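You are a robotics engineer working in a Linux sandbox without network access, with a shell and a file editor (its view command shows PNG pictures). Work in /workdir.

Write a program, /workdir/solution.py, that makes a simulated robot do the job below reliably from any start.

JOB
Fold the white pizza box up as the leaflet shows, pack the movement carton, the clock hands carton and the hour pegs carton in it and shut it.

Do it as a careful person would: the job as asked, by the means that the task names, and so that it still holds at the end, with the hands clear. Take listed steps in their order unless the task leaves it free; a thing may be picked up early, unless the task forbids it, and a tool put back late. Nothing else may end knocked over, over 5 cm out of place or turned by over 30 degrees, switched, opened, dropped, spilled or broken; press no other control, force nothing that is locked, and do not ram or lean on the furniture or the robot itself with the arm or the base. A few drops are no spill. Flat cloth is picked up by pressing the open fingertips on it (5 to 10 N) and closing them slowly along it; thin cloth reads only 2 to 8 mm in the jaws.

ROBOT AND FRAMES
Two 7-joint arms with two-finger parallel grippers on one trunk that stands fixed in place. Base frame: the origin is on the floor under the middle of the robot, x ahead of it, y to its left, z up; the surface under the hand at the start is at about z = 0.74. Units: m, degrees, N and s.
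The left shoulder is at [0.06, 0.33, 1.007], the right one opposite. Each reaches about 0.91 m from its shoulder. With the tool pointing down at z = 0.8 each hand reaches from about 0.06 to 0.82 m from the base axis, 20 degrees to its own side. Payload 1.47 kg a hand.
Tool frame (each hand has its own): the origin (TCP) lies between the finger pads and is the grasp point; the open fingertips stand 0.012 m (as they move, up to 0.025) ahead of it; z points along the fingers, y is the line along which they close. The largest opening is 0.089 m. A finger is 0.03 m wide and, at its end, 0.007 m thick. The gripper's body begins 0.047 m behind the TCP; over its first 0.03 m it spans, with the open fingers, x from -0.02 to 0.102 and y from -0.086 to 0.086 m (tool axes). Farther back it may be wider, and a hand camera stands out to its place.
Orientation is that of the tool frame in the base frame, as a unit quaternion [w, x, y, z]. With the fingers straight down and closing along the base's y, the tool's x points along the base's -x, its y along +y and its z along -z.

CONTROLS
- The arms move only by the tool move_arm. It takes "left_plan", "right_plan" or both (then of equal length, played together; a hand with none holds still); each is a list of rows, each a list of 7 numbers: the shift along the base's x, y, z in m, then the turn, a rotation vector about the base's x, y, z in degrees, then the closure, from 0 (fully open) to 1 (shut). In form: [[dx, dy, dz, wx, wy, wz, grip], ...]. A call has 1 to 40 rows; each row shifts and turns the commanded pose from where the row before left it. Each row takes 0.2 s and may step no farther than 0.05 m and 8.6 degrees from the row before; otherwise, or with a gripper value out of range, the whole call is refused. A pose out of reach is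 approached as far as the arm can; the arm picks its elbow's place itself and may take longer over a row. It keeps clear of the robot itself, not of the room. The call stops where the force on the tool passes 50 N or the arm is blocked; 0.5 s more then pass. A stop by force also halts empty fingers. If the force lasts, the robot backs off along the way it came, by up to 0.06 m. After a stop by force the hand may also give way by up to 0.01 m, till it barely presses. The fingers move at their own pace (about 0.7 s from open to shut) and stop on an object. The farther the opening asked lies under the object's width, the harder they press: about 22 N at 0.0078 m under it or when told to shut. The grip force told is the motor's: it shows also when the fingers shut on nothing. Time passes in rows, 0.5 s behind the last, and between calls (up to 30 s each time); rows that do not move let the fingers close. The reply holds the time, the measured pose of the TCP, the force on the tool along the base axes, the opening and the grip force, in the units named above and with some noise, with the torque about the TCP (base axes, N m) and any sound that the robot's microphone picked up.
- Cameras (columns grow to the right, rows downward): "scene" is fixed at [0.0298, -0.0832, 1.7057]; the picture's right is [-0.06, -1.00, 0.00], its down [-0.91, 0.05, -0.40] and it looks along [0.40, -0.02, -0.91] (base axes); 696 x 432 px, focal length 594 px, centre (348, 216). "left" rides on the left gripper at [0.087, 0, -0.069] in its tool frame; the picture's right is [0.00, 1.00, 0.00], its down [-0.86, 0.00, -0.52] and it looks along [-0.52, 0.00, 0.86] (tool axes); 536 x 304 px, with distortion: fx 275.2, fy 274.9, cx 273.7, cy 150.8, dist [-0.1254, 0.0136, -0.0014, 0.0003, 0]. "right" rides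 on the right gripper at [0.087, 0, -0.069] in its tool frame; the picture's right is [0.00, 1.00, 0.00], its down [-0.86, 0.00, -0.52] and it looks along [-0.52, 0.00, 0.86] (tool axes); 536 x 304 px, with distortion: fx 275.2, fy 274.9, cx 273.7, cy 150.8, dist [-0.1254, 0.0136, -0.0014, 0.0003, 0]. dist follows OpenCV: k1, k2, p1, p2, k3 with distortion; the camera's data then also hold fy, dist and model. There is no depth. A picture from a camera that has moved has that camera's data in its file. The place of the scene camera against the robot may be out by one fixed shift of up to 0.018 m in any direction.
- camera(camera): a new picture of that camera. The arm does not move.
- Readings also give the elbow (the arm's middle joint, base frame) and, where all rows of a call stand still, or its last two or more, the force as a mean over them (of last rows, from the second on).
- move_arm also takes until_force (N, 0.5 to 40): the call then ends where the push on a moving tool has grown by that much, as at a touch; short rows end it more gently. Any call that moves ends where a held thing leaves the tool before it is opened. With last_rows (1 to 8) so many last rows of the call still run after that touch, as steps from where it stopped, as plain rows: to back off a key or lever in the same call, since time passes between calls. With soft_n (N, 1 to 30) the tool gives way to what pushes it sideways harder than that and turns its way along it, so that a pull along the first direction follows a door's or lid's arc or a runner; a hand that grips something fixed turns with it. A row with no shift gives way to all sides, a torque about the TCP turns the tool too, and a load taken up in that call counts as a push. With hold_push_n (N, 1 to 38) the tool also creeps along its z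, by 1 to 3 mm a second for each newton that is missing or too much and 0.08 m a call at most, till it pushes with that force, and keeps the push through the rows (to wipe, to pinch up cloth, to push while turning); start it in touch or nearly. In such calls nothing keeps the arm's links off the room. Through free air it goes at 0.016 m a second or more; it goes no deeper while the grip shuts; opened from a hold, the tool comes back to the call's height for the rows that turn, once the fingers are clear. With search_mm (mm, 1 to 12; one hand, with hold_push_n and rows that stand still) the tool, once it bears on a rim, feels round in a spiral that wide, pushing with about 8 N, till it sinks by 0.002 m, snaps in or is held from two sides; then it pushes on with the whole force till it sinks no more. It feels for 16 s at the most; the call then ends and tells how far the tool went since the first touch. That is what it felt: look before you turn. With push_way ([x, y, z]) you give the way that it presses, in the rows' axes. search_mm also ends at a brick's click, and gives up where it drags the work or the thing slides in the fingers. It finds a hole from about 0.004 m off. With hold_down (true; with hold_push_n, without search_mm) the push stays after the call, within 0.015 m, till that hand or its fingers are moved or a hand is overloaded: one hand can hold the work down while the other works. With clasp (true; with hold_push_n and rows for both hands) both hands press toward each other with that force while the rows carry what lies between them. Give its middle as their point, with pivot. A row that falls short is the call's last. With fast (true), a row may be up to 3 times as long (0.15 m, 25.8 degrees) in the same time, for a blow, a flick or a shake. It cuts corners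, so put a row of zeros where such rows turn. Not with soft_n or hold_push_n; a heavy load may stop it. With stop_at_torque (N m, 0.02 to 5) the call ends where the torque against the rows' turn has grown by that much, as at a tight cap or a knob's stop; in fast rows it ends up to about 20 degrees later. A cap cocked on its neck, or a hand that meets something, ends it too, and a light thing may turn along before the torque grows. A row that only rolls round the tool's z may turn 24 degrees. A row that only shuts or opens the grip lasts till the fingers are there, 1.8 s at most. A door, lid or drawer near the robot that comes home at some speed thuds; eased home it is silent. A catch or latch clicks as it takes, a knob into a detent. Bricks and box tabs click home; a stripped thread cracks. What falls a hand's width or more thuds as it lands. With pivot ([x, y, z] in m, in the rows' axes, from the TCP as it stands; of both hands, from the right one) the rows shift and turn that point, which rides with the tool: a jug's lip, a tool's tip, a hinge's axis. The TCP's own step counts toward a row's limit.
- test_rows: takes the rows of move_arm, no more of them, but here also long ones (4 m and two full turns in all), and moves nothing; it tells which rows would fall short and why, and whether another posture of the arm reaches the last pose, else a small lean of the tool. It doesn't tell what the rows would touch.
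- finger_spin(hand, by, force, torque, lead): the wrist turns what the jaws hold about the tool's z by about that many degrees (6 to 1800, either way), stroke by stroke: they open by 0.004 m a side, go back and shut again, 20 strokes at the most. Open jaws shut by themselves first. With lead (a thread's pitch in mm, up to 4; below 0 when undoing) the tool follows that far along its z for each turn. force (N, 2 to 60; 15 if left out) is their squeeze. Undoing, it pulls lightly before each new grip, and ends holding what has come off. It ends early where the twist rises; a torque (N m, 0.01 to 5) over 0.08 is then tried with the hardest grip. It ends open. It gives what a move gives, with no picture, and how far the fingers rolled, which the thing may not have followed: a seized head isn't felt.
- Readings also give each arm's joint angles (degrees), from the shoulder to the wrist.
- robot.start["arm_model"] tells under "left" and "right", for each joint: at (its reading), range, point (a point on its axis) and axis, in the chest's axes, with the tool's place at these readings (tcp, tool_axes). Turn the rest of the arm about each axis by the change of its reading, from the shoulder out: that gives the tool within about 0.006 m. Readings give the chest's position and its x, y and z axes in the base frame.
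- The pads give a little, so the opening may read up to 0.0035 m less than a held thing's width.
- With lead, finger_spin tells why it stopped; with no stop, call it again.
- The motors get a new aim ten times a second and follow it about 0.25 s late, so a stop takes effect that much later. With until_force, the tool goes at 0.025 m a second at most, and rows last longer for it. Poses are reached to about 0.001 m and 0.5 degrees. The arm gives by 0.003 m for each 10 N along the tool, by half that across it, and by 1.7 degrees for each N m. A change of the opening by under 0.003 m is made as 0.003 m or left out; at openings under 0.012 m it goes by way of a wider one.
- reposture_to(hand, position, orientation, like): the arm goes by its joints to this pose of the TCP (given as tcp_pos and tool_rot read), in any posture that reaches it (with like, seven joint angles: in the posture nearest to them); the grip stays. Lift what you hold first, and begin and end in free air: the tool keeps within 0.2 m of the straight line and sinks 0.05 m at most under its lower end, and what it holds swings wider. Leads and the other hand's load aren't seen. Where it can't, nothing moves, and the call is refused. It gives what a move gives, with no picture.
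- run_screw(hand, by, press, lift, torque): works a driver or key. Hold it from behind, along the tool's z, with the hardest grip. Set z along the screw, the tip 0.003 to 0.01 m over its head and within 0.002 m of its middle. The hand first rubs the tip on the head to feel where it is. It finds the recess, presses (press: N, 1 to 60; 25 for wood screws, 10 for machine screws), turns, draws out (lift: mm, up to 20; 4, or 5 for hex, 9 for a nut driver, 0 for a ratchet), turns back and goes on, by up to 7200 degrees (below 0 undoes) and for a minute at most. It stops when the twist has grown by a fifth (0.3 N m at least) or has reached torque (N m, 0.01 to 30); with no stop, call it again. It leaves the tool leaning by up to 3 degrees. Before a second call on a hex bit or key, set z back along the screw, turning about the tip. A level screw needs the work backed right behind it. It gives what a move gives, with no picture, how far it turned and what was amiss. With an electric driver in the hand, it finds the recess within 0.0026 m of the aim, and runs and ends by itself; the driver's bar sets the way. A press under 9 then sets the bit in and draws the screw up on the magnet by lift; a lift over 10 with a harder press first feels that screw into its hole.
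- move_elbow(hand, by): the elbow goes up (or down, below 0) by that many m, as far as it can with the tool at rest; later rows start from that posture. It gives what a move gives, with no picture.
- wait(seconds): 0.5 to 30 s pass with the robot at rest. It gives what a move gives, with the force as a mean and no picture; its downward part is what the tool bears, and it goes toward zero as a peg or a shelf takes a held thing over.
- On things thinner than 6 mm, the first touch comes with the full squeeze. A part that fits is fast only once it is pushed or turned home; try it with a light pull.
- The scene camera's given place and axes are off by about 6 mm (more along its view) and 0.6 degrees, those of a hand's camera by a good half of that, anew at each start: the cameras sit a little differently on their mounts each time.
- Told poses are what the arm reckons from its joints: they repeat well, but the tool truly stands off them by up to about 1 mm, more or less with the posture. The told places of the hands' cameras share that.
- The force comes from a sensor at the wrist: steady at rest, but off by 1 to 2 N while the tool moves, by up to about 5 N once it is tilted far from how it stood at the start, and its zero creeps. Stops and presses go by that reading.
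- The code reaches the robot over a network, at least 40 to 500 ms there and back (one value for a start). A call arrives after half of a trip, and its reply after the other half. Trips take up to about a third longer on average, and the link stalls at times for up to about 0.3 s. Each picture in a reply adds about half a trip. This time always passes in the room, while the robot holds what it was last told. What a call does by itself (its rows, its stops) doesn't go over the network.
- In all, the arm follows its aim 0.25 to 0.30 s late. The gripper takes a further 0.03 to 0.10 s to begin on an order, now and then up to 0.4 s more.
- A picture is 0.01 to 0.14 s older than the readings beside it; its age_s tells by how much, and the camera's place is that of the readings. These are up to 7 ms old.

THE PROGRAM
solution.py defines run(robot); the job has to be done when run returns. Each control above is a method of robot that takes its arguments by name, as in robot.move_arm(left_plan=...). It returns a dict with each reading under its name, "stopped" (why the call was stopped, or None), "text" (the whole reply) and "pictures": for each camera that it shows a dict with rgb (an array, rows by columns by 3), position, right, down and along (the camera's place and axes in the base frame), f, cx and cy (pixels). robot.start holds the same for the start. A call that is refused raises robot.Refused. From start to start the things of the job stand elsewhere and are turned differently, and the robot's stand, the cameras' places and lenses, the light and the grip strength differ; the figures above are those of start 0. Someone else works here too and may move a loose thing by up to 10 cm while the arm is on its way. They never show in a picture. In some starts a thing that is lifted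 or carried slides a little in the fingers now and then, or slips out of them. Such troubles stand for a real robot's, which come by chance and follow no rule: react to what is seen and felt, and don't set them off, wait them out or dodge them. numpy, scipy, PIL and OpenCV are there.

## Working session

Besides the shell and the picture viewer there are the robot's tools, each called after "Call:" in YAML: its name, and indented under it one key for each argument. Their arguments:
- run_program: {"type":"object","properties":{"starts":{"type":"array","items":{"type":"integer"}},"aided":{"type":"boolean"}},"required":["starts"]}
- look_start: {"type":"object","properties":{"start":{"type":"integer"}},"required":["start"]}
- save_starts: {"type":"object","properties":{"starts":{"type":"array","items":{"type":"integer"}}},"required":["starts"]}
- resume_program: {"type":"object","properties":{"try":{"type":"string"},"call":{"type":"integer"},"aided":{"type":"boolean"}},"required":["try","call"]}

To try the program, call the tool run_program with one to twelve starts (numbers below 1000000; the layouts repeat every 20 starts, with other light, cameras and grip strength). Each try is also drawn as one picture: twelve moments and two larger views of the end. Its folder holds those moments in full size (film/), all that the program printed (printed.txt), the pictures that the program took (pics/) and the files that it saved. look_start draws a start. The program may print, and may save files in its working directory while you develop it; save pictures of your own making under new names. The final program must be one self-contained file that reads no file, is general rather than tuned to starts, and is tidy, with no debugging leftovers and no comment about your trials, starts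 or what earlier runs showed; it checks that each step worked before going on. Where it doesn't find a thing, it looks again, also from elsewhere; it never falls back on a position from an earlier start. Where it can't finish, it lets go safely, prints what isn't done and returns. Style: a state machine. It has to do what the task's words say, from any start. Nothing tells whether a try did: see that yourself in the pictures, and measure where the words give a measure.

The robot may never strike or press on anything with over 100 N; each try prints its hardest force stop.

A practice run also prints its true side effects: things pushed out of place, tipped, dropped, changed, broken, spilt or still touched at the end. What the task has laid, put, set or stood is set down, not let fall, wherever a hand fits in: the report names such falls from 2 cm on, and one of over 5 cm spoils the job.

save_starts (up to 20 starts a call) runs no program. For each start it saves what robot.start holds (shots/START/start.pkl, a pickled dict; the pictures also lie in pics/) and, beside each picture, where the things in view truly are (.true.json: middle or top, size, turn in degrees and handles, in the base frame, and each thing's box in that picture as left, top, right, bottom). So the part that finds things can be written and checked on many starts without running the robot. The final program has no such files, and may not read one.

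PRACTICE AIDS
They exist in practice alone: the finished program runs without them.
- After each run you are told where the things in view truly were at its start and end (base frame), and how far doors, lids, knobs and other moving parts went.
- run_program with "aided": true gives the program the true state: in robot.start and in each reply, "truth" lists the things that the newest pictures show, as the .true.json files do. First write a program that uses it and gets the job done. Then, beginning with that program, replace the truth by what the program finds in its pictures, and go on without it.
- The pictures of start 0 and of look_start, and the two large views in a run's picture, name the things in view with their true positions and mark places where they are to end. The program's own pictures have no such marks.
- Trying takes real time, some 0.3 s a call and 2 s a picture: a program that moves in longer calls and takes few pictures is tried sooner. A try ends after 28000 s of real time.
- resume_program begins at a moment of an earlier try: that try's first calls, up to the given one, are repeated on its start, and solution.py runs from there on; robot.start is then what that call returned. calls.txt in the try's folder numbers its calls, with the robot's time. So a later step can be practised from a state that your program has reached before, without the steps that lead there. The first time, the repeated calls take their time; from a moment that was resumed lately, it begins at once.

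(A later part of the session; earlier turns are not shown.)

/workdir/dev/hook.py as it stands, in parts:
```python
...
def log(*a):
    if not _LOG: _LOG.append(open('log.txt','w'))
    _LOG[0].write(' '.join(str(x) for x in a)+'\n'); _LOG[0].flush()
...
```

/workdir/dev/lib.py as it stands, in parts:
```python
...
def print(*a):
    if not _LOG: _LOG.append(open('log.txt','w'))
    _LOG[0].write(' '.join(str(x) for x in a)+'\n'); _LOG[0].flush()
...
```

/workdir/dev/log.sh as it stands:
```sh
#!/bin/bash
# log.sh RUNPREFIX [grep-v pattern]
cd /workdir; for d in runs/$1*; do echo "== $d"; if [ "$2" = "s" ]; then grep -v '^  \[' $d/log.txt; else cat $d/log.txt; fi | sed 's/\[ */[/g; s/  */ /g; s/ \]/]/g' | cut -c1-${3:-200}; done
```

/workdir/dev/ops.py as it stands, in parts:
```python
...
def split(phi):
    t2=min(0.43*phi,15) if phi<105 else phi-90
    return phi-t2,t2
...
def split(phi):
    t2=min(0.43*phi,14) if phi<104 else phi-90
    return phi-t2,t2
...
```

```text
truly, at the end (base frame, m): white pizza box middle [0.35, -0.254, 0.741], turned 179.0 degrees; white pizza box back wall middle [0.349, -0.347, 0.766], turned to 87.5 degrees (shut 90.0, open 0.0); white pizza box left back ear middle [0.418, -0.343, 0.766], turned to 89.4 degrees (shut 90.0, open 0.0); green cloth middle [0.482, 0.379, 0.757], its own corners [[0.441, 0.494, 0.741], [0.47, 0.403, 0.74], [0.598, 0.283, 0.741], [0.417, 0.343, 0.741]], 25% lying open; white pizza box lid middle [0.35, -0.261, 0.79], turned to 93.1 degrees (shut 90.0, open 0.0); white pizza box right lid wing middle [0.26, -0.257, 0.771], turned to 96.2 degrees (shut 90.0, open 0.0); white pizza box right side middle [0.253, -0.253, 0.766], turned to 90.0 degrees (shut 90.0, open 0.0); white pizza box left lid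 wing middle [0.439, -0.259, 0.771], turned to 97.5 degrees (shut 90.0, open 0.0); white pizza box left side middle [0.446, -0.255, 0.766], turned to 89.5 degrees (shut 90.0, open 0.0); white pizza box wall top middle [0.351, -0.166, 0.79], turned to 92.6 degrees (shut 90.0, open 0.0); white pizza box lid flap middle [0.351, -0.174, 0.769], turned to 86.6 degrees (shut 90.0, open 0.0); white pizza box inner wall middle [0.351, -0.17, 0.766], turned to 86.6 degrees (shut 90.0, open 0.0); white pizza box front wall middle [0.351, -0.162, 0.766], turned to 89.4 degrees (shut 90.0, open 0.0); box folding leaflet middle [0.696, -0.288, 0.873], turned -87.0 degrees
truly, parts that move: white pizza box inner wall turns from 90 (shut) to 0 (open) degrees: 0 at the start, 0 to 110.7 on the way, 86.6 at the end; white pizza box wall top turns from 90 (shut) to 0 (open) degrees: -0 at the start, -0 to 96.9 on the way, 92.6 at the end; white pizza box back wall turns from 90 (shut) to 0 (open) degrees: -0 at the start, -0.2 to 90.5 on the way, 87.5 at the end; white pizza box front wall turns from 90 (shut) to 0 (open) degrees: -0 at the start, -0 to 90.5 on the way, 89.4 at the end; white pizza box right back ear turns from 90 (shut) to 0 (open) degrees: 0 at the start, -54.6 to 154.6 on the way, 89.4 at the end; white pizza box right front ear turns from 90 (shut) to 0 (open) degrees: -0 at the start, -54.7 to 151.7 on the way, 89.6 at the end; white pizza box right side turns from 90 (shut) to 0 (open) degrees: 0 at the start, 0 to 153.2 on the way, 90 at the end; white pizza box left back ear turns from 90 (shut) to 0 (open) degrees: 0 at the start, -29.7 to 153.4 on the way, 89.4 at the end
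The box is folded, packed and shut.

start 145: the program ran to its end; ended at 1098 s after 570 calls; force stops 0; side effects: none; picture: runs/103_start145/film.png
truly, at the start (base frame, m): white pizza box middle [0.429, -0.137, 0.741], turned 153.0 degrees; movement carton middle [0.353, 0.182, 0.763], turned -95.0 degrees; white pizza box inside top [0.429, -0.138, 0.743], turned 153.0 degrees; clock hands carton middle [0.437, 0.175, 0.76], turned -95.0 degrees; hour pegs carton middle [0.512, 0.168, 0.761], turned -95.0 degrees; order goods board middle [0.433, 0.175, 0.746], turned -95.0 degrees; white pizza box front wall middle [0.483, -0.033, 0.741], turned to -0.0 degrees (shut 90.0, open 0.0); white pizza box left side middle [0.537, -0.192, 0.741], turned to 0.0 degrees (shut 90.0, open 0.0); white pizza box back wall middle [0.376, -0.24, 0.741], turned to -0.0 degrees (shut 90.0, open 0.0); white pizza box right side middle [0.322, -0.081, 0.741], turned to 0.0 degrees (shut 90.0, open 0.0); white pizza box wall top middle [0.495, -0.008, 0.741], turned to -0.0 degrees (shut 90.0, open 0.0); white pizza box left front ear middle [0.591, -0.087, 0.741], turned to -0.0 degrees (shut 90.0, open 0.0); white pizza box inner wall middle [0.508, 0.016, 0.741], turned to 0.0 degrees (shut 90.0, open 0.0); white pizza box right front ear middle [0.376, 0.023, 0.741], turned to -0.0 degrees (shut 90.0, open 0.0); white pizza box left back ear middle [0.484, -0.295, 0.741], turned to 0.0 degrees (shut 90.0, open 0.0); box folding leaflet middle [0.711, -0.075, 0.873], turned -91.0 degrees
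truly, at the end (base frame, m): white pizza box middle [0.461, -0.112, 0.741], turned 178.0 degrees; white pizza box back wall middle [0.458, -0.205, 0.766], turned to 87.5 degrees (shut 90.0, open 0.0); order goods board middle [0.433, 0.175, 0.746], turned -95.0 degrees; white pizza box left back ear middle [0.527, -0.203, 0.766], turned to 89.4 degrees (shut 90.0, open 0.0); white pizza box right lid wing middle [0.371, -0.114, 0.771], turned to 97.6 degrees (shut 90.0, open 0.0); white pizza box lid middle [0.46, -0.12, 0.79], turned to 92.9 degrees (shut 90.0, open 0.0); white pizza box right side middle [0.364, -0.11, 0.766], turned to 89.3 degrees (shut 90.0, open 0.0)
truly, parts that move: white pizza box front wall turns from 90 (shut) to 0 (open) degrees: -0 at the start, -0.1 to 90.7 on the way, 89.4 at the end; white pizza box left side turns from 90 (shut) to 0 (open) degrees: 0 at the start, 0 to 145.9 on the way, 89.7 at the end; white pizza box back wall turns from 90 (shut) to 0 (open) degrees: -0 at the start, -0.6 to 90.5 on the way, 87.5 at the end; white pizza box right side turns from 90 (shut) to 0 (open) degrees: 0 at the start, 0 to 147.4 on the way, 89.3 at the end; white pizza box wall top turns from 90 (shut) to 0 (open) degrees: -0 at the start, -0 to 97.6 on the way, 90.6 at the end; white pizza box left front ear turns from 90 (shut) to 0 (open) degrees: -0 at the start, -27.2 to 146.3 on the way, 89.6 at the end; white pizza box inner wall turns from 90 (shut) to 0 (open) degrees: 0 at the start, 0 to 110.1 on the way, 88.6 at the end; white pizza box right front ear turns from 90 (shut) to 0 (open) degrees: -0 at the start, -31.1 to 149.7 on the way, 89.6 at the end
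pack the first carton: the movement carton is not in view
The box is folded, packed and shut.

start 146: the program ran to its end; ended at 916 s after 477 calls; force stops 0; side effects: none; picture: runs/103_start146/film.png
truly, at the start (base frame, m): white pizza box middle [0.524, -0.078, 0.741], turned -174.0 degrees; movement carton middle [0.453, 0.223, 0.763], turned -88.0 degrees; white pizza box inside top [0.524, -0.08, 0.743], turned -174.0 degrees; clock hands carton middle [0.538, 0.225, 0.76], turned -88.0 degrees; hour pegs carton middle [0.613, 0.228, 0.761], turned -88.0 degrees; white pizza box right side middle [0.403, -0.091, 0.741], turned to 0.0 degrees (shut 90.0, open 0.0); white pizza box right back ear middle [0.416, -0.206, 0.741], turned to 0.0 degrees (shut 90.0, open 0.0); white pizza box right front ear middle [0.391, 0.026, 0.741], turned to -0.0 degrees (shut 90.0, open 0.0); white pizza box back wall middle [0.536, -0.194, 0.741], turned to -0.0 degrees (shut 90.0, open 0.0); white pizza box front wall middle [0.512, 0.037, 0.741], turned to -0.0 degrees (shut 90.0, open 0.0); white pizza box wall top middle [0.509, 0.065, 0.741], turned to -0.0 degrees (shut 90.0, open 0.0); order goods board middle [0.533, 0.225, 0.746], turned -88.0 degrees; white pizza box inner wall middle [0.506, 0.092, 0.741], turned to 0.0 degrees (shut 90.0, open 0.0); white pizza box left side middle [0.644, -0.065, 0.741], turned to 0.0 degrees (shut 90.0, open 0.0); white pizza box left back ear middle [0.656, -0.181, 0.741], turned to 0.0 degrees (shut 90.0, open 0.0); white pizza box left front ear middle [0.632, 0.051, 0.741], turned to -0.0 degrees (shut 90.0, open 0.0)
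truly, at the end (base frame, m): green cloth middle [0.632, 0.53, 0.757], its own corners [[0.591, 0.644, 0.741], [0.62, 0.553, 0.74], [0.748, 0.433, 0.741], [0.567, 0.493, 0.741]], 25% lying open; order goods board middle [0.533, 0.226, 0.746], turned -88.0 degrees
truly, parts that move: white pizza box right side turns from 90 (shut) to 0 (open) degrees: 0 at the start, 0 to 151.4 on the way, 89.7 at the end; white pizza box right back ear turns from 90 (shut) to 0 (open) degrees: 0 at the start, -48.2 to 154.4 on the way, 89.4 at the end; white pizza box right front ear turns from 90 (shut) to 0 (open) degrees: -0 at the start, -48.3 to 150.5 on the way, 89.6 at the end; white pizza box back wall turns from 90 (shut) to 0 (open) degrees: -0 at the start, -0.1 to 90.5 on the way, 87.5 at the end; white pizza box front wall turns from 90 (shut) to 0 (open) degrees: -0 at the start, -0 to 90.6 on the way, 89.4 at the end; white pizza box wall top turns from 90 (shut) to 0 (open) degrees: -0 at the start, -0 to 97.3 on the way, 91.2 at the end; white pizza box inner wall turns from 90 (shut) to 0 (open) degrees: 0 at the start, 0 to 110.4 on the way, 88 at the end; white pizza box left side turns from 90 (shut) to 0 (open) degrees: 0 at the start, 0 to 147.2 on the way, 89.9 at the end
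The box is folded, packed and shut.

start 147: the program ran to its end; ended at 934 s after 485 calls; force stops 0; side effects: none; picture: runs/103_start147/film.png
truly, at the start (base frame, m): white pizza box middle [0.448, -0.137, 0.741], turned -171.0 degrees; movement carton middle [0.524, 0.165, 0.763], turned 72.0 degrees; white pizza box inside top [0.448, -0.139, 0.743], turned -171.0 degrees; clock hands carton middle [0.444, 0.191, 0.76], turned 72.0 degrees; hour pegs carton middle [0.372, 0.215, 0.761], turned 72.0 degrees; order goods board middle [0.448, 0.19, 0.746], turned 72.0 degrees; green cloth middle [0.532, 0.479, 0.757], its own corners [[0.491, 0.594, 0.741], [0.52, 0.502, 0.74], [0.648, 0.383, 0.741], [0.468, 0.442, 0.741]], 25% lying open; white pizza box front wall middle [0.431, -0.022, 0.741], turned to -0.0 degrees (shut 90.0, open 0.0); white pizza box left side middle [0.568, -0.119, 0.741], turned to 0.0 degrees (shut 90.0, open 0.0); white pizza box wall top middle [0.426, 0.005, 0.741], turned to -0.0 degrees (shut 90.0, open 0.0); white pizza box right side middle [0.328, -0.155, 0.741], turned to 0.0 degrees (shut 90.0, open 0.0); white pizza box back wall middle [0.466, -0.252, 0.741], turned to -0.0 degrees (shut 90.0, open 0.0); white pizza box inner wall middle [0.422, 0.032, 0.741], turned to -0.0 degrees (shut 90.0, open 0.0); white pizza box left front ear middle [0.55, -0.003, 0.741], turned to -0.0 degrees (shut 90.0, open 0.0); white pizza box right front ear middle [0.311, -0.039, 0.741], turned to -0.0 degrees (shut 90.0, open 0.0); white pizza box left back ear middle [0.585, -0.234, 0.741], turned to 0.0 degrees (shut 90.0, open 0.0)
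truly, at the end (base frame, m): white pizza box middle [0.456, -0.135, 0.741], turned -172.0 degrees; green cloth middle [0.532, 0.479, 0.757], its own corners [[0.491, 0.594, 0.741], [0.52, 0.502, 0.74], [0.648, 0.383, 0.741], [0.468, 0.442, 0.741]], 25% lying open; white pizza box back wall middle [0.469, -0.227, 0.766], turned to 87.4 degrees (shut 90.0, open 0.0); order goods board middle [0.448, 0.19, 0.746], turned 72.0 degrees; white pizza box right lid wing middle [0.368, -0.151, 0.771], turned to 96.5 degrees (shut 90.0, open 0.0); white pizza box right side middle [0.36, -0.148, 0.766], turned to 89.5 degrees (shut 90.0, open 0.0); white pizza box left back ear middle [0.537, -0.213, 0.766], turned to 89.4 degrees (shut 90.0, open 0.0); white pizza box lid middle [0.457, -0.142, 0.79], turned to 92.7 degrees (shut 90.0, open 0.0)
truly, parts that move: white pizza box front wall turns from 90 (shut) to 0 (open) degrees: -0 at the start, -0 to 90.6 on the way, 89.4 at the end; white pizza box left side turns from 90 (shut) to 0 (open) degrees: 0 at the start, 0 to 146.7 on the way, 89.5 at the end; white pizza box wall top turns from 90 (shut) to 0 (open) degrees: -0 at the start, -0 to 97 on the way, 92.8 at the end; white pizza box right side turns from 90 (shut) to 0 (open) degrees: 0 at the start, 0 to 148.3 on the way, 89.5 at the end; white pizza box back wall turns from 90 (shut) to 0 (open) degrees: -0 at the start, -0.5 to 90.5 on the way, 87.4 at the end; white pizza box inner wall turns from 90 (shut) to 0 (open) degrees: -0 at the start, -0 to 110.2 on the way, 86.3 at the end; white pizza box left front ear turns from 90 (shut) to 0 (open) degrees: -0 at the start, -28.5 to 148.4 on the way, 89.6 at the end; white pizza box right front ear turns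 from 90 (shut) to 0 (open) degrees: -0 at the start, -35.8 to 150.9 on the way, 89.6 at the end
The box is folded, packed and shut.

start 148: the program ran to its end; ended at 951 s after 472 calls; force stops 0; side effects: none; picture: runs/103_start148/film.png
truly, at the start (base frame, m): white pizza box middle [0.497, -0.107, 0.741], turned 175.0 degrees; movement carton middle [0.471, 0.252, 0.763], turned -89.0 degrees; white pizza box inside top [0.497, -0.109, 0.743], turned 175.0 degrees; clock hands carton middle [0.556, 0.253, 0.76], turned -89.0 degrees; hour pegs carton middle [0.631, 0.254, 0.761], turned -89.0 degrees; white pizza box left side middle [0.618, -0.118, 0.741], turned to 0.0 degrees (shut 90.0, open 0.0); white pizza box front wall middle [0.507, 0.009, 0.741], turned to -0.0 degrees (shut 90.0, open 0.0); white pizza box back wall middle [0.487, -0.223, 0.741], turned to -0.0 degrees (shut 90.0, open 0.0); white pizza box wall top middle [0.51, 0.036, 0.741], turned to -0.0 degrees (shut 90.0, open 0.0); white pizza box right side middle [0.377, -0.097, 0.741], turned to 0.0 degrees (shut 90.0, open 0.0); white pizza box left front ear middle [0.628, -0.001, 0.741], turned to -0.0 degrees (shut 90.0, open 0.0); white pizza box left back ear middle [0.608, -0.233, 0.741], turned to 0.0 degrees (shut 90.0, open 0.0); order goods board middle [0.551, 0.253, 0.746], turned -89.0 degrees; white pizza box inner wall middle [0.512, 0.064, 0.741], turned to 0.0 degrees (shut 90.0, open 0.0); white pizza box right front ear middle [0.387, 0.02, 0.741], turned to -0.0 degrees (shut 90.0, open 0.0); white pizza box right back ear middle [0.367, -0.212, 0.741], turned to 0.0 degrees (shut 90.0, open 0.0)
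truly, at the end (base frame, m): white pizza box middle [0.475, -0.09, 0.741], turned -173.0 degrees; green cloth middle [0.582, 0.479, 0.757], its own corners [[0.541, 0.594, 0.741], [0.57, 0.503, 0.74], [0.698, 0.383, 0.741], [0.517, 0.443, 0.741]], 25% lying open; order goods board middle [0.551, 0.253, 0.746], turned -89.0 degrees; white pizza box back wall middle [0.486, -0.182, 0.766], turned to 87.4 degrees (shut 90.0, open 0.0)
truly, parts that move: white pizza box left side turns from 90 (shut) to 0 (open) degrees: 0 at the start, 0 to 146.4 on the way, 90.5 at the end; white pizza box front wall turns from 90 (shut) to 0 (open) degrees: -0 at the start, -0 to 90.7 on the way, 89.4 at the end; white pizza box back wall turns from 90 (shut) to 0 (open) degrees: -0 at the start, -0.1 to 90.5 on the way, 87.4 at the end; white pizza box wall top turns from 90 (shut) to 0 (open) degrees: -0 at the start, -0 to 97.1 on the way, 93.9 at the end; white pizza box right side turns from 90 (shut) to 0 (open) degrees: 0 at the start, 0 to 147.1 on the way, 89.7 at the end; white pizza box left front ear turns from 90 (shut) to 0 (open) degrees: -0 at the start, -27.9 to 148.7 on the way, 89.6 at the end; white pizza box left back ear turns from 90 (shut) to 0 (open) degrees: 0 at the start, -27.9 to 150.4 on the way, 89.5 at the end; white pizza box inner wall turns from 90 (shut) to 0 (open) degrees: 0 at the start, 0 to 110 on the way, 85.3 at the end
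The box is folded, packed and shut.

start 152: the program ran to its end; ended at 906 s after 498 calls; force stops 0; side effects: none; picture: runs/103_start152/film.png
truly, at the start (base frame, m): white pizza box middle [0.428, -0.166, 0.741], turned 179.0 degrees; movement carton middle [0.358, 0.14, 0.763], turned -90.0 degrees; white pizza box inside top [0.428, -0.168, 0.743], turned 179.0 degrees; clock hands carton middle [0.443, 0.14, 0.76], turned -90.0 degrees; hour pegs carton middle [0.518, 0.14, 0.761], turned -90.0 degrees; order goods board middle [0.438, 0.14, 0.746], turned -90.0 degrees; white pizza box front wall middle [0.43, -0.05, 0.741], turned to -0.0 degrees (shut 90.0, open 0.0); white pizza box back wall middle [0.427, -0.282, 0.741], turned to -0.0 degrees (shut 90.0, open 0.0); white pizza box left side middle [0.55, -0.167, 0.741], turned to 0.0 degrees (shut 90.0, open 0.0); white pizza box inner wall middle [0.43, 0.005, 0.741], turned to 0.0 degrees (shut 90.0, open 0.0); white pizza box right side middle [0.307, -0.165, 0.741], turned to 0.0 degrees (shut 90.0, open 0.0); white pizza box wall top middle [0.43, -0.022, 0.741], turned to -0.0 degrees (shut 90.0, open 0.0); white pizza box left back ear middle [0.548, -0.283, 0.741], turned to 0.0 degrees (shut 90.0, open 0.0); white pizza box left front ear middle [0.551, -0.05, 0.741], turned to -0.0 degrees (shut 90.0, open 0.0); white pizza box right back ear middle [0.306, -0.281, 0.741], turned to 0.0 degrees (shut 90.0, open 0.0); white pizza box right front ear middle [0.309, -0.047, 0.741], turned to -0.0 degrees (shut 90.0, open 0.0)
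truly, at the end (base frame, m): white pizza box middle [0.459, -0.151, 0.741], turned 179.0 degrees; green cloth middle [0.532, 0.429, 0.757], its own corners [[0.491, 0.544, 0.741], [0.52, 0.453, 0.74], [0.648, 0.333, 0.741], [0.467, 0.393, 0.741]], 25% lying open; white pizza box back wall middle [0.457, -0.244, 0.766], turned to 87.5 degrees (shut 90.0, open 0.0); white pizza box left back ear middle [0.526, -0.241, 0.766], turned to 89.4 degrees (shut 90.0, open 0.0); white pizza box right lid wing middle [0.368, -0.153, 0.771], turned to 94.8 degrees (shut 90.0, open 0.0); white pizza box lid middle [0.459, -0.158, 0.79], turned to 93.0 degrees (shut 90.0, open 0.0); white pizza box right side middle [0.362, -0.149, 0.766], turned to 89.8 degrees (shut 90.0, open 0.0); order goods board middle [0.438, 0.14, 0.746], turned -90.0 degrees
truly, parts that move: white pizza box front wall turns from 90 (shut) to 0 (open) degrees: -0 at the start, -0 to 90.5 on the way, 89.4 at the end; white pizza box back wall turns from 90 (shut) to 0 (open) degrees: -0 at the start, -0.3 to 90.5 on the way, 87.5 at the end; white pizza box left side turns from 90 (shut) to 0 (open) degrees: 0 at the start, 0 to 144.1 on the way, 89.4 at the end; white pizza box inner wall turns from 90 (shut) to 0 (open) degrees: 0 at the start, 0 to 110.3 on the way, 88.5 at the end; white pizza box right side turns from 90 (shut) to 0 (open) degrees: 0 at the start, 0 to 151.2 on the way, 89.8 at the end; white pizza box wall top turns from 90 (shut) to 0 (open) degrees: -0 at the start, -0 to 97.5 on the way, 90.6 at the end; white pizza box left back ear turns from 90 (shut) to 0 (open) degrees: 0 at the start, -22.3 to 150.4 on the way, 89.4 at the end; white pizza box left front ear turns from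 90 (shut) to 0 (open) degrees: -0 at the start, -22.3 to 149.8 on the way, 89.6 at the end
The box is folded, packed and shut.

start 154: the program ran to its end; ended at 947 s after 505 calls; force stops 0; side effects: none; picture: runs/103_start154/film.png
truly, at the start (base frame, m): white pizza box middle [0.498, -0.304, 0.741], turned -176.0 degrees; movement carton middle [0.382, 0.107, 0.763], turned -104.0 degrees; white pizza box inside top [0.498, -0.306, 0.743], turned -176.0 degrees; clock hands carton middle [0.465, 0.087, 0.76], turned -104.0 degrees; hour pegs carton middle [0.538, 0.069, 0.761], turned -104.0 degrees; order goods board middle [0.46, 0.088, 0.746], turned -104.0 degrees; white pizza box right side middle [0.377, -0.312, 0.741], turned to 0.0 degrees (shut 90.0, open 0.0); white pizza box right back ear middle [0.386, -0.428, 0.741], turned to 0.0 degrees (shut 90.0, open 0.0); white pizza box back wall middle [0.507, -0.42, 0.741], turned to -0.0 degrees (shut 90.0, open 0.0); white pizza box right front ear middle [0.369, -0.195, 0.741], turned to -0.0 degrees (shut 90.0, open 0.0); white pizza box front wall middle [0.49, -0.188, 0.741], turned to -0.0 degrees (shut 90.0, open 0.0); white pizza box right lid wing middle [0.404, -0.542, 0.741], turned to 0.0 degrees (shut 90.0, open 0.0); white pizza box wall top middle [0.488, -0.16, 0.741], turned to -0.0 degrees (shut 90.0, open 0.0); white pizza box lid middle [0.514, -0.531, 0.741], turned to 0.0 degrees (shut 90.0, open 0.0); white pizza box left side middle [0.619, -0.295, 0.741], turned to 0.0 degrees (shut 90.0, open 0.0); white pizza box left back ear middle [0.627, -0.411, 0.741], turned to 0.0 degrees (shut 90.0, open 0.0)
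truly, at the end (base frame, m): white pizza box middle [0.496, -0.176, 0.741], turned 172.0 degrees; white pizza box inside top [0.496, -0.178, 0.743], turned 172.0 degrees; white pizza box back wall middle [0.483, -0.268, 0.766], turned to 87.4 degrees (shut 90.0, open 0.0); green cloth middle [0.582, 0.329, 0.757], its own corners [[0.541, 0.444, 0.741], [0.57, 0.353, 0.74], [0.698, 0.233, 0.741], [0.517, 0.293, 0.741]], 25% lying open; white pizza box left back ear middle [0.552, -0.273, 0.766], turned to 89.4 degrees (shut 90.0, open 0.0); white pizza box right lid wing middle [0.407, -0.168, 0.771], turned to 96.9 degrees (shut 90.0, open 0.0); white pizza box lid middle [0.495, -0.183, 0.79], turned to 92.5 degrees (shut 90.0, open 0.0); white pizza box right side middle [0.401, -0.163, 0.766], turned to 91.3 degrees (shut 90.0, open 0.0)
truly, parts that move: white pizza box right side turns from 90 (shut) to 0 (open) degrees: 0 at the start, 0 to 147.2 on the way, 91.3 at the end; white pizza box right back ear turns from 90 (shut) to 0 (open) degrees: 0 at the start, -29.1 to 152.6 on the way, 89.5 at the end; white pizza box back wall turns from 90 (shut) to 0 (open) degrees: -0 at the start, -0.2 to 90.5 on the way, 87.4 at the end; white pizza box right front ear turns from 90 (shut) to 0 (open) degrees: -0 at the start, -29.1 to 150.9 on the way, 89.6 at the end; white pizza box front wall turns from 90 (shut) to 0 (open) degrees: -0 at the start, -0 to 90.8 on the way, 89.4 at the end; white pizza box right lid wing turns from 90 (shut) to 0 (open) degrees: 0 at the start, 0 to 166.8 on the way, 96.9 at the end; white pizza box wall top turns from 90 (shut) to 0 (open) degrees: -0 at the start, -0 to 96.9 on the way, 91.2 at the end; white pizza box lid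 turns from 90 (shut) to 0 (open) degrees: 0 at the start, -0.4 to 92.5 on the way, 92.5 at the end
The box is folded, packed and shut.
```

```bash
cd /workdir; dev/log.sh 103_start89 x 170 | sed -n '/STATE 10/,$p' | head -90; grep -c ROLLOFF runs/103*/log.txt; grep -h "FAILED" runs/103*/log.txt | sort | uniq -c
```

```text
STATE 10 raise the lid's flap try 1 call 356 t 744 18:03:03
 PLAN margin 24 box [452.9 -179.7 23.9] work right cam0 lean0@-180 [0. -294. 19.] hold left cam180 lean35@90 [0. -175. 7.] 0.0s
 LOOK 359 seen 0.89 moved [-0.8 1.5 0.1] err 1.3 -2.1 0.38 
 [360] 751 come_down_on l[-0.1 -133.5 64.2] F[-0.4 2. -0.4] w0
 [361] 754 lower_to l[-0.8 -166.4 16.4] F[-0.1 1.2 0.1] w0
 [362] 756 touch_down l[0.2 -173.5 6.1] F[-0.2 1.2 0.7] w0 STOP touch
 [363] 758 press l[0. -173.3 4.8] F[-1.1 -0.1 9.1] w0
 [364] 759 press l[0. -173.2 4.5] F[-1.1 2. 21.8] w0
 [365] 761 press l[-0. -173.3 4.6] F[-0.7 3.1 25.5] w0 mean 25
 LOOK 366 seen 0.79 moved [0.5 -0.7 -0.2] err 0.8 -0.8 0.21 
 [367] 763 get_under r[-3.9 -316.3 65.1] F[-0.3 0.3 0.] w89
 [368] 766 lower_to r[-4.1 -316.3 7.3] F[-0.8 0.2 -0.9] w89
 [369] 767 touch_down r[-4.6 -316.2 2.1] F[-0.4 -0. -0.6] w89 STOP touch
 [370] 769 get_under r[-3.2 -309.8 1.5] F[-0.6 -7.1 2.1] w89 mean 6
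 [371] 771 get_under r[-3.4 -309.6 3.] F[1.3 -7.5 1.4] w89
 [372] 772 get_under r[2.5 -308.8 3.] F[0.8 -9.4 0.8] w89
 [373] 775 get_under r[-1. -304.7 23.4] F[0.3 -9.2 -1.7] w89
 [374] 778 lift_flap r[0.1 -281.3 34.1] F[-0.4 0.3 -1.2] w54
 [375] 780 lift_flap l[0.3 -171.8 4.8] F[-1.2 5. 26.3] w0 r[-0.1 -281.4 34.1] F[-0.7 0.4 -0.9] w54
 [376] 782 lift_flap r[0.6 -297.2 78.5] F[-0.5 0.1 -0.8] w54
 [377] 783 check r[-0.1 -359.8 125.] F[-0.4 0.3 -0.5] w0
 LOOK 378 seen 0.94 lead 22 moved [-0.4 0.7 -0.3] err -0.3 -0.8 0.25 flap 1/10
 [379] 786 lift_off l[-2. -84.4 120.7] F[-0.1 1.2 -0.1] w0
FAILED raise the lid's flap
STATE 10 raise the lid's flap try 2 call 379 t 786 18:04:03
 PLAN margin 24 box [452.2 -178.2 23.5] work right cam0 lean0@-180 [0. -294. 19.] hold left cam180 lean24@90 [0. -155. 6.] 0.0s
 LOOK 383 seen 0.95 lead 54 moved [-0.6 1.7 -0.2] err 0.2 -1.1 0.10 flap 12/10
 [384] 794 come_down_on l[0.2 -128.2 65.1] F[0.1 1.7 -0.5] w0
 [385] 797 lower_to l[-0.4 -148. 16.8] F[-0.2 1.3 0.1] w0
 [386] 799 touch_down l[0.1 -152.9 5.] F[0.1 1. 0.6] w0 STOP touch
 [387] 800 press l[-0.2 -152.3 4.] F[-0. 1.7 9.4] w0
 [388] 802 press l[0.1 -152.4 3.4] F[-0.1 5.1 22.7] w0
 [389] 804 press l[0.1 -152.4 3.3] F[-0. 5.5 26.9] w0 mean 26
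 LOOK 390 seen 0.90 moved [0.7 -0.7 -0.1] err 0.0 -0.7 0.05 
 [391] 806 lift_flap r[-0.3 -317.5 72.8] F[-0.7 0.4 -0.9] w89
 [392] 809 lower_to r[0.3 -317.9 15.6] F[-0.6 0.4 -0.9] w89
 [393] 811 touch_down r[0. -318. 9.4] F[-0.6 0.3 -0.9] w89 STOP touch
 [394] 814 lift_flap r[1.4 -300.6 28.4] F[-0.6 0.4 -1.] w89
 [395] 816 lift_flap r[0.6 -284.1 35.5] F[-0.7 0.5 -1.] w54
 [396] 818 lift_flap l[-0.1 -151.6 3.3] F[0.1 5.2 26.8] w0 r[0.6 -283.9 35.4] F[-0.7 0.5 -0.9] w54
 [397] 819 lift_flap r[0.1 -298.3 80.8] F[-0.9 0.4 -1.1] w54
 [398] 822 check r[0.9 -360.3 124.3] F[-0.6 0.2 -0.9] w0
 LOOK 399 seen 0.98 lead 23 moved [0.1 0.2 -0.1] err 0.1 -0.4 -0.03 flap 8/12
 [400] 825 lift_off l[-1. -91.3 122.4] F[-0. 1.5 0.7] w0
FAILED raise the lid's flap
STATE 10 raise the lid's flap try 3 call 400 t 825 18:04:52
 PLAN margin 24 box [452.4 -177. 23.1] work right cam0 lean0@-180 [0. -294. 19.] hold left cam180 lean24@90 [0. -155. 6.] 0.0s
 LOOK 403 seen 0.94 lead 54 moved [-0.5 1.4 0.] err 0.1 -1.0 0.06 flap 15/12
 [404] 832 come_down_on l[0.4 -128.7 65.] F[0. 1.8 0.] w0
 [405] 834 lower_to l[0.4 -149.2 17.7] F[0.3 1.8 -0.1] w0
 [406] 836 touch_down l[-0.4 -152.2 4.9] F[0.1 1.4 1.1] w0 STOP touch
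 [407] 838 press l[-0.2 -152. 4.1] F[-0.5 2.1 8.4] w0
 [408] 839 press l[-0.3 -151.9 3.6] F[-0.1 4.2 22.4] w0
 [409] 841 press l[-0.3 -151.9 3.5] F[-0.1 5.6 26.6] w0 mean 26
 LOOK 410 seen 0.83 moved [0.6 -0.6 -0.] err 0.4 -0.7 0.07 
 [411] 843 lift_flap r[0. -318.4 72.6] F[-0.8 0.4 -0.9] w89
 [412] 846 lower_to r[-0.1 -318.1 16.4] F[-0.6 0.1 -1.] w89
 [413] 848 touch_down r[-0.3 -317.9 9.3] F[-0.1 0.2 0.2] w89 STOP touch
 [414] 851 lift_flap r[1.6 -300.9 29.7] F[-0.7 0.2 -0.9] w89
 [415] 854 lift_flap r[0.2 -283.1 34.2] F[-0.5 0.1 -0.9] w55
 [416] 856 lift_flap l[-0.5 -151.1 3.5] F[-0.7 6.4 27.7] w0 r[0.4 -283.1 34.3] F[-0.5 0. -1.] w55
 [417] 857 lift_flap r[0.1 -298.2 79.3] F[-0.7 0.1 -1.] w55
 [418] 858 check r[0.4 -360.2 125.1] F[-0.9 0.3 -0.7] w0
 LOOK 419 seen 0.99 lead 22 moved [-0.1 -0.2 -0.1] err 0.3 -0.9 -0.01 flap 10/12
 [420] 861 lift_off l[-1.1 -90.9 121.6] F[0.4 1.6 0.] w0
FAILED raise the lid's flap
STATE 10 raise the lid's flap try 4 call 420 t 861 18:05:37
 PLAN margin 24 box [452.5 -176.4 23.] work right cam0 lean0@-180 [0. -294. 19.] hold left cam180 lean24@90 [0. -155. 6.] 0.0s
 LOOK 423 seen 0.92 lead 52 moved [-1. 2.2 0.1] err 0.3 -1.6 0.09 flap 15/12
 [424] 867 come_down_on l[1.2 -128.2 64.8] F[0.2 2. 0.1] w0
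 [425] 870 lower_to l[-0.2 -148.5 16.6] F[0.5 1.6 0.2] w0
 [426] 872 touch_down l[1.4 -152.6 5.] F[1.4 1.9 0.7] w0 STOP touch
 [427] 873 press l[0.8 -152.5 4.1] F[0.9 2.8 9.] w0
 [428] 875 press l[0.8 -152.3 3.5] F[0.2 3.8 22.] w0
 [429] 877 press l[0.9 -152.4 3.4] F[-0.2 6.5 27.7] w0 mean 26
 LOOK 430 seen 0.87 moved [0.2 -0.4 -0.] err 0.5 -1.2 0.03 
 [431] 878 lift_flap r[0.5 -318. 73.5] F[-0.3 0.4 -0.7] w89
 [432] 881 lower_to r[-0.7 -317.3 14.9] F[-0.5 0.4 -0.6] w89
 [433] 883 touch_down r[-0.3 -317.7 9.3] F[-0.5 0.3 -0.8] w89 STOP touch
 [434] 886 lift_flap r[2. -300.8 29.2] F[-0.6 0.5 -0.8] w89
 [435] 889 lift_flap r[0.1 -283. 35.2] F[-0.5 0.3 -0.8] w54
 [436] 891 lift_flap l[1. -152. 3.4] F[-0.1 4.2 26.7] w0 r[0.2 -282.8 35.2] F[-0.6 0.5 -0.9] w54
 [437] 892 lift_flap r[-0.5 -297.9 79.9] F[-0.3 0.4 -1.2] w54
 [438] 894 check r[0.3 -360.3 125.6] F[-0.6 0.5 -0.6] w0
 LOOK 439 seen 0.96 lead 22 moved [-0.4 0.1 -0.1] err 0.1 -1.1 -0.06 flap 9/12
 [440] 897 lift_off l[0.3 -91.5 120.6] F[0.3 1.4 0.] w0
FAILED raise the lid's flap
STATE 10 raise the lid's flap try 5 call 440 t 897 18:06:20
 PLAN margin 24 box [451.2 -174.6 23.] work right cam0 lean0@-180 [0. -294. 19.] hold left cam180 lean24@90 [0. -155. 6.] 0.0s
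 LOOK 443 seen 0.94 lead 54 moved [-1. 2. 0.] err 0.1 -1.2 0.05 flap 15/12
runs/103_start141/log.txt:1
runs/103_start143/log.txt:0
runs/103_start144/log.txt:0
runs/103_start145/log.txt:2
runs/103_start146/log.txt:1
runs/103_start147/log.txt:0
runs/103_start148/log.txt:1
runs/103_start152/log.txt:1
runs/103_start154/log.txt:2
runs/103_start79/log.txt:1
runs/103_start80/log.txt:0
runs/103_start89/log.txt:0
      1 FAILED find the things
      2 FAILED fold and lock the front wall
      4 FAILED pack the first carton
      1 FAILED pack the second carton
      6 FAILED raise the lid's flap
```

```bash
cd /workdir; for s in 79 80 141 154 146; do dev/log.sh 103_start$s x 150 | sed -n '/STATE 10/,/STATE 11/p' | grep -E "PLAN|LOOK|get_under|touch_down r|lift_flap r" | tail -12 | grep -v "lower_to"; echo; done | cut -c1-130; grep -h ROLLOFF runs/103*/log.txt; dev/log.sh 095_start89 x 150 | sed -n '/STATE 10/,/STATE 11/p' | grep -E "STATE|PLAN|LOOK|get_under|touch_down r|lift_flap r" | head -32
```

```text
 PLAN margin 24 box [417.2 -220.5 15.7] work right cam0 lean0@-180 [0. -294. 19.] hold left cam180 lean35@90 [0. -175. 7.] 0.0s
 LOOK 428 seen 0.91 moved [-1.2 1.2 -0.2] err 0.3 0.8 0.15 wt 76/91 iw 103/88
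 LOOK 435 seen 0.93 moved [0.3 -0.5 -0.2] err 0.2 1.1 0.09 wt 76/91 iw 103/88
 [436] 929 get_under r[-3.8 -315.7 64.7] F[-0.6 -0.4 0.8] w88
 [438] 933 touch_down r[-4.1 -316.1 3.] F[-0.5 0. 0.5] w88 STOP touch
 [439] 935 get_under r[-2.7 -312.4 2.5] F[-0.4 -7.9 3.5] w89 mean 7
 [440] 937 get_under r[-3.1 -312.2 3.9] F[1.4 -9. 1.9] w89
 [441] 938 get_under r[2.9 -311.6 3.8] F[1.2 -10.2 0.2] w89
 [442] 941 get_under r[0.2 -307.3 25.] F[0.8 -8.9 0.6] w89
 [443] 944 lift_flap r[-0. -284.2 36.2] F[0.1 -2.8 0.6] w55
 [445] 947 lift_flap r[-0.2 -296.9 81.3] F[-0.7 0.2 0.5] w55
 LOOK 447 seen 0.97 lead 24 moved [-0.1 0.2 -0.1] err -0.3 0.8 -0.02 wt 76/91 iw 103/88 flap 52/53

 PLAN margin 24 box [337.1 -262.1 24.3] work right cam0 lean0@-180 [0. -294. 19.] hold left cam180 lean35@90 [0. -175. 7.] 0.0s
 LOOK 421 seen 0.87 moved [-1.6 1.2 -0.1] err -1.3 1.0 0.30 wt 76/93 iw 103/86
 LOOK 428 seen 0.83 moved [0.8 -0.7 0.1] err -1.5 0.8 0.30 wt 76/93 iw 103/86
 [429] 861 get_under r[-3.5 -316.4 64.5] F[-0.6 0.5 -0.7] w89
 [431] 865 touch_down r[-3.6 -315.7 3.2] F[-0.1 0.8 -0.6] w89 STOP touch
 [432] 867 get_under r[-3.7 -312.1 2.4] F[0.3 -8. 1.1] w89 mean 7
 [433] 869 get_under r[-3.6 -312. 3.8] F[1.7 -8.4 0.3] w89
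 [434] 870 get_under r[2.1 -311.5 3.8] F[-0.3 -9.2 0.] w89
 [435] 873 get_under r[-0.7 -307.7 24.6] F[-0.8 -8.3 -1.] w89
 [436] 876 lift_flap r[-0.9 -283.1 34.9] F[0.4 -2.3 -1.8] w55
 [438] 879 lift_flap r[-0.1 -296.2 79.2] F[-0.5 1. -1.1] w55
 LOOK 440 seen 0.94 lead 25 moved [0.2 0.2 -0.1] err -1.5 0.7 0.25 wt 76/93 iw 103/86 flap 53/54

 PLAN margin 24 box [489.3 -160.8 -16.] work right cam0 lean0@-180 [0. -294. 19.] hold left cam-0 lean24@90 [0. -155. 6.] 0.0s
 LOOK 366 seen 0.90 moved [-0.1 0.7 -0.3] err 1.5 0.9 -0.06 wt 76/91 iw 103/88
 LOOK 373 seen 0.87 moved [-0.2 -0.6 0.] err 0.8 1.1 -0.00 wt 76/91 iw 103/88
 [374] 685 get_under r[-4. -316.5 64.8] F[-0.3 0.2 0.] w89
 [376] 690 touch_down r[-4.3 -315.8 3.1] F[-0.2 0.1 0.] w89 STOP touch
 [377] 692 get_under r[-2.5 -311.5 2.7] F[0.2 -8. 3.5] w89 mean 8
 [378] 693 get_under r[-2.4 -311.4 3.8] F[-0.6 -8.1 5.1] w89
 [379] 694 get_under r[3.2 -311.1 3.5] F[-1.4 -10.3 5.] w89
 [380] 697 get_under r[0.7 -309.7 24.7] F[0.2 -9.8 -0.7] w89
 [381] 700 lift_flap r[0.1 -284.3 36.6] F[0.8 -2.8 -1.] w55
 [383] 702 lift_flap r[-1. -298.6 81.5] F[-0.3 0.3 0.] w54
 LOOK 385 seen 0.94 lead 25 moved [0. 0.1 0.1] err 0.6 0.5 -0.07 wt 76/91 iw 103/88 flap 51/51

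 PLAN margin 24 box [496.9 -180.2 -7.8] work right cam0 lean0@-180 [0. -294. 19.] hold left cam-150 lean24@120 [0. -155. 6.] 0.0s
 LOOK 370 seen 0.90 moved [0.3 0.7 -0.4] err 0.7 0.6 0.10 wt 76/91 iw 103/88
 LOOK 377 seen 0.83 moved [0.6 -1. 0.1] err -0.1 1.1 0.07 wt 76/91 iw 103/88
 [378] 704 get_under r[-3.9 -316.2 64.9] F[0.7 0.2 0.1] w88
 [380] 708 touch_down r[-4.2 -315.8 2.8] F[0.2 0.2 0.4] w88 STOP touch
 [381] 710 get_under r[-2.2 -311.6 2.2] F[0.3 -8.4 3.7] w89 mean 7
 [382] 712 get_under r[-1.8 -311.3 3.7] F[2.8 -7.5 1.] w89
 [383] 713 get_under r[3.6 -310.5 3.8] F[1.7 -10.4 2.4] w89
 [384] 716 get_under r[1.1 -309. 24.7] F[1.4 -10.4 -0.4] w89
 [385] 718 lift_flap r[0.7 -283.7 36.7] F[1.7 -3. 0.3] w55
 [387] 720 lift_flap r[-1. -297.2 80.4] F[0.6 -0. 0.] w54
 LOOK 389 seen 0.96 lead 24 moved [-0.2 0.5 0.1] err 1.1 0.1 -0.27 wt 76/91 iw 103/88 flap 52/52

 PLAN margin 24 box [501.7 -60.5 7.7] work right cam0 lean0@-180 [0. -294. 19.] hold left cam-30 lean24@60 [0. -155. 6.] 0.0s
 LOOK 344 seen 0.81 moved [-0.1 0.5 -0.4] err -0.4 0.8 -0.05 wt 76/91 iw 103/88 nbe 84/88
 LOOK 351 seen 0.88 moved [0. -0.3 0.] err -0.4 1.0 -0.02 wt 76/91 iw 103/88 nbe 84/88
 [352] 675 get_under r[-3.8 -316.7 64.8] F[-0.1 -0.3 0.4] w89
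 [354] 679 touch_down r[-4. -316.2 2.9] F[-0.4 -0.2 0.1] w89 STOP touch
 [355] 681 get_under r[-2.3 -312.6 2.3] F[1.2 -8.2 2.5] w89 mean 7
 [356] 682 get_under r[-2.1 -312.1 3.8] F[1.4 -8.1 2.3] w89
 [357] 684 get_under r[3.6 -311.7 3.7] F[-0.4 -9.1 3.1] w89
 [358] 687 get_under r[0.8 -310.2 24.9] F[-0.1 -10.3 -0.7] w89
 [359] 689 lift_flap r[0.1 -284.1 35.9] F[1.6 -3.6 -0.4] w55
 [361] 692 lift_flap r[-1.6 -296. 79.4] F[-0.2 -0.3 -0.3] w54
 LOOK 363 seen 0.95 lead 25 moved [-0. 0.4 -0.1] err -0.9 0.7 0.05 wt 76/91 iw 103/88 flap 52/52 nbe 84/88

 ROLLOFF left -42 [ 12.   4.  26. 134.  54.  32. -10.]
 ROLLOFF left 58 [ 11.   4.  47. 139. -68.   9. -15.]
 ROLLOFF left -35 [ 39.   9.  -1. 126.  46.  34.  92.]
 ROLLOFF left -41 [  6.   4.  20. 134.  54.  35. -12.]
 ROLLOFF left -46 [ -31.    8.   76.  141.   51.    7. -161.]
 ROLLOFF left -47 [ 16.   1.  26. 138.  59.  29.  -8.]
 ROLLOFF right -38 [  73.  -52.  -51.  126.  -38.   92. -146.]
 ROLLOFF left 40 [ 49.  28.  13. 107. -50.  17. -33.]
 ROLLOFF left 36 [ 58.  29.   6. 104. -44.  18. -34.]
STATE 10 raise the lid's flap try 1 call 351 t 739 14:02:27
 PLAN margin 24 box [482.6 -180.1 8.1] work right cam0 lean0@-180 [0. -294. 19.] hold left cam180 lean35@90 [0. -155. 7.] 0.0s
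 LOOK 355 seen 0.84 moved [-0.6 1.6 -0.1] err 1.5 -1.8 0.23 wt 76/90 iw 103/89
 LOOK 362 seen 0.88 moved [-0.2 0.2 -0.2] err 0.4 -1.1 0.08 wt 76/90 iw 103/89
 [363] 759 get_under r[-3.7 -316.1 64.2] F[-0.3 -0.3 -0.7] w89
 [365] 764 touch_down r[-4.1 -316.2 2.5] F[-0.3 0.1 -0.7] w89 STOP touch
 [366] 766 get_under r[-2.7 -309.6 1.7] F[0.5 -6.8 2.8] w89 mean 6
 [367] 767 get_under r[-2.5 -309.4 3.] F[1.8 -9. -0.2] w89
 [368] 769 get_under r[3. -308.5 2.8] F[1.1 -10.9 -0.6] w89
 [369] 772 get_under r[0.5 -307.4 24.8] F[0.6 -11.2 -1.3] w89
 [370] 774 lift_flap r[-1.3 -282.4 33.4] F[-0.4 -0.1 -0.7] w48
 [372] 777 lift_flap r[-1.4 -296.2 77.2] F[-0.7 0.1 -1.] w48
 LOOK 374 seen 0.89 lead 23 moved [-0.1 0.2 -0.2] err 0.3 -1.1 0.03 wt 76/90 iw 103/89 flap 12/14
STATE 10 raise the lid's flap try 2 call 375 t 782 14:03:07
 PLAN margin 24 box [481.7 -178.1 7.7] work right cam0 lean0@-180 [0. -294. 19.] hold left cam180 lean35@90 [0. -175. 7.] 0.0s
 LOOK 379 seen 0.90 lead 32 moved [-0.3 1.5 -0.] err 1.0 -1.3 0.06 wt 76/90 iw 103/89 flap 17/14
 LOOK 386 seen 0.87 moved [0.1 -0.2 -0.1] err 1.0 -1.0 -0.05 wt 76/90 iw 103/89
 [387] 802 get_under r[-3.2 -316. 65.2] F[-0.4 0.3 -0.3] w89
 [389] 807 touch_down r[-4. -316.3 2.3] F[-0.8 0.2 -0.4] w89 STOP touch
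 [390] 809 get_under r[-2.6 -308. 1.6] F[0.6 -8.5 1.7] w89 mean 6
 [391] 810 get_under r[-1.6 -306.6 3.5] F[2. -8.7 0.9] w89
 [392] 812 get_under r[4.1 -305.6 4.1] F[1.1 -10.1 2.2] w89
 [393] 815 get_under r[0.3 -293.3 24.6] F[-0.5 -6.8 0.8] w89
STATE 10 raise the lid's flap try 3 call 395 t 819 14:03:43
 PLAN margin 24 box [481.4 -176.8 7.6] work right cam0 lean0@-180 [0. -294. 19.] hold left cam180 lean35@90 [0. -175. 7.] 0.0s
 LOOK 398 seen 0.91 lead 42 moved [-0.6 1. -0.2] err 0.8 -2.0 -0.07 wt 76/90 iw 103/89 flap 29/26
 LOOK 405 seen 0.86 moved [0.4 -0.9 -0.] err 1.2 -1.4 -0.10 wt 76/90 iw 103/89
 LOOK 414 seen 0.95 lead 22 moved [-0.4 0.4 -0.1] err 0.7 -1.0 -0.18 wt 76/90 iw 103/89 flap 69/69
STATE 11 pack the first carton try 1 call 415 t 859 14:04:21
```

```bash
cd /workdir; cat > dev/offs.py <<'E'
import re,glob,sys,collections
out=collections.defaultdict(list)
for f in sorted(glob.glob('runs/09[0-5]*/log.txt')+glob.glob('runs/10[3-9]*/log.txt')):
    st=None;g=[]
    for l in open(f):
        m=re.match(r'STATE (\d+) .* try (\d+)',l)
        if m: st=int(m[1]);tr=m[2];g=[]
        m=re.search(r'\] \d+ (get_under|lift_flap) [lr]\[([^\]]*)\] F\[([^\]]*)\]',l)
        if m and st in(1,2,8,9,10):
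            p=list(map(float,m[2].split()));F=list(map(float,m[3].split()))
            if m[1]=='get_under': g.append((p,F))
            elif len(g)==5:
                ax,ref,ref0={1:(0,92.4,101.2),2:(0,92.4,101.2),8:(0,80.1,87),9:(0,80.1,87),10:(1,302.6,309.6)}[st]
                out[st].append((abs(g[3][0][ax])-ref0,abs(g[4][0][ax])-ref,g[4][0][2],abs(F[ax]),f.split('/')[1]+':'+tr));g=[]
import numpy as np
for st,v in sorted(out.items()):
    a=np.array([x[:4] for x in v]); print(st,len(v),'pct5/50/95',np.percentile(a,[5,50,95],axis=0).T.round(1).tolist())
    for x in sorted(v,key=lambda x:x[1])[:4]: print('    ',np.round(x[:4],1),x[4])
E
python3 dev/offs.py
```

```text
1 25 pct5/50/95 [[-1.1, -0.1, 1.1], [1.8, 2.9, 4.6], [26.4, 28.2, 29.9], [3.4, 3.7, 4.7]]
     [-0.7  1.4 28.   3.7] 095_start80:1
     [-0.9  1.7 28.7  3.4] 103_start146:1
     [-0.6  2.1 31.   3.7] 093_start60:1
     [-0.8  2.1 28.4  3.4] 103_start147:1
2 25 pct5/50/95 [[-2.3, -0.5, 1.2], [0.2, 2.2, 4.3], [27.1, 28.7, 29.7], [3.2, 4.0, 4.7]]
     [-2.4 -0.2 28.6  4.1] 103_start141:1
     [-2.4  0.2 29.2  3.7] 093_start55:1
     [-1.9  0.2 29.3  4.1] 095_start55:1
     [-1.6  0.4 28.5  3.3] 095_start82:1
8 20 pct5/50/95 [[-1.1, 0.6, 1.8], [0.8, 2.5, 4.8], [22.5, 23.0, 24.4], [3.5, 4.4, 4.7]]
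     [-1.1  0.4 23.2  3.8] 103_start147:1
     [ 0.6  0.8 22.8  4.5] 103_start89:1
     [-0.1  1.4 23.5  3.5] 103_start152:1
     [-1.3  1.5 22.5  3.6] 103_start148:1
9 20 pct5/50/95 [[-1.6, -0.8, 2.1], [-0.1, 1.7, 4.8], [21.3, 22.7, 23.5], [3.5, 3.9, 4.3]]
     [-0.8 -0.7 20.9  3.9] 103_start89:1
     [-2.2 -0.1 23.5  3.7] 095_start82:1
     [-1.1  0.4 24.1  3.5] 103_start79:1
     [-1.4  0.6 22.4  3.7] 095_start59:1
10 20 pct5/50/95 [[-1.2, 1.2, 2.3], [4.1, 5.2, 7.6], [24.0, 24.8, 25.6], [0.3, 3.1, 4.0]]
     [-0.8  2.1 23.4  0.3] 103_start89:1
     [ 1.5  4.2 24.4  3. ] 095_start82:1
     [ 2.   4.6 24.6  3.1] 103_start144:1
     [-0.4  4.6 24.5  3.1] 103_start148:1
```

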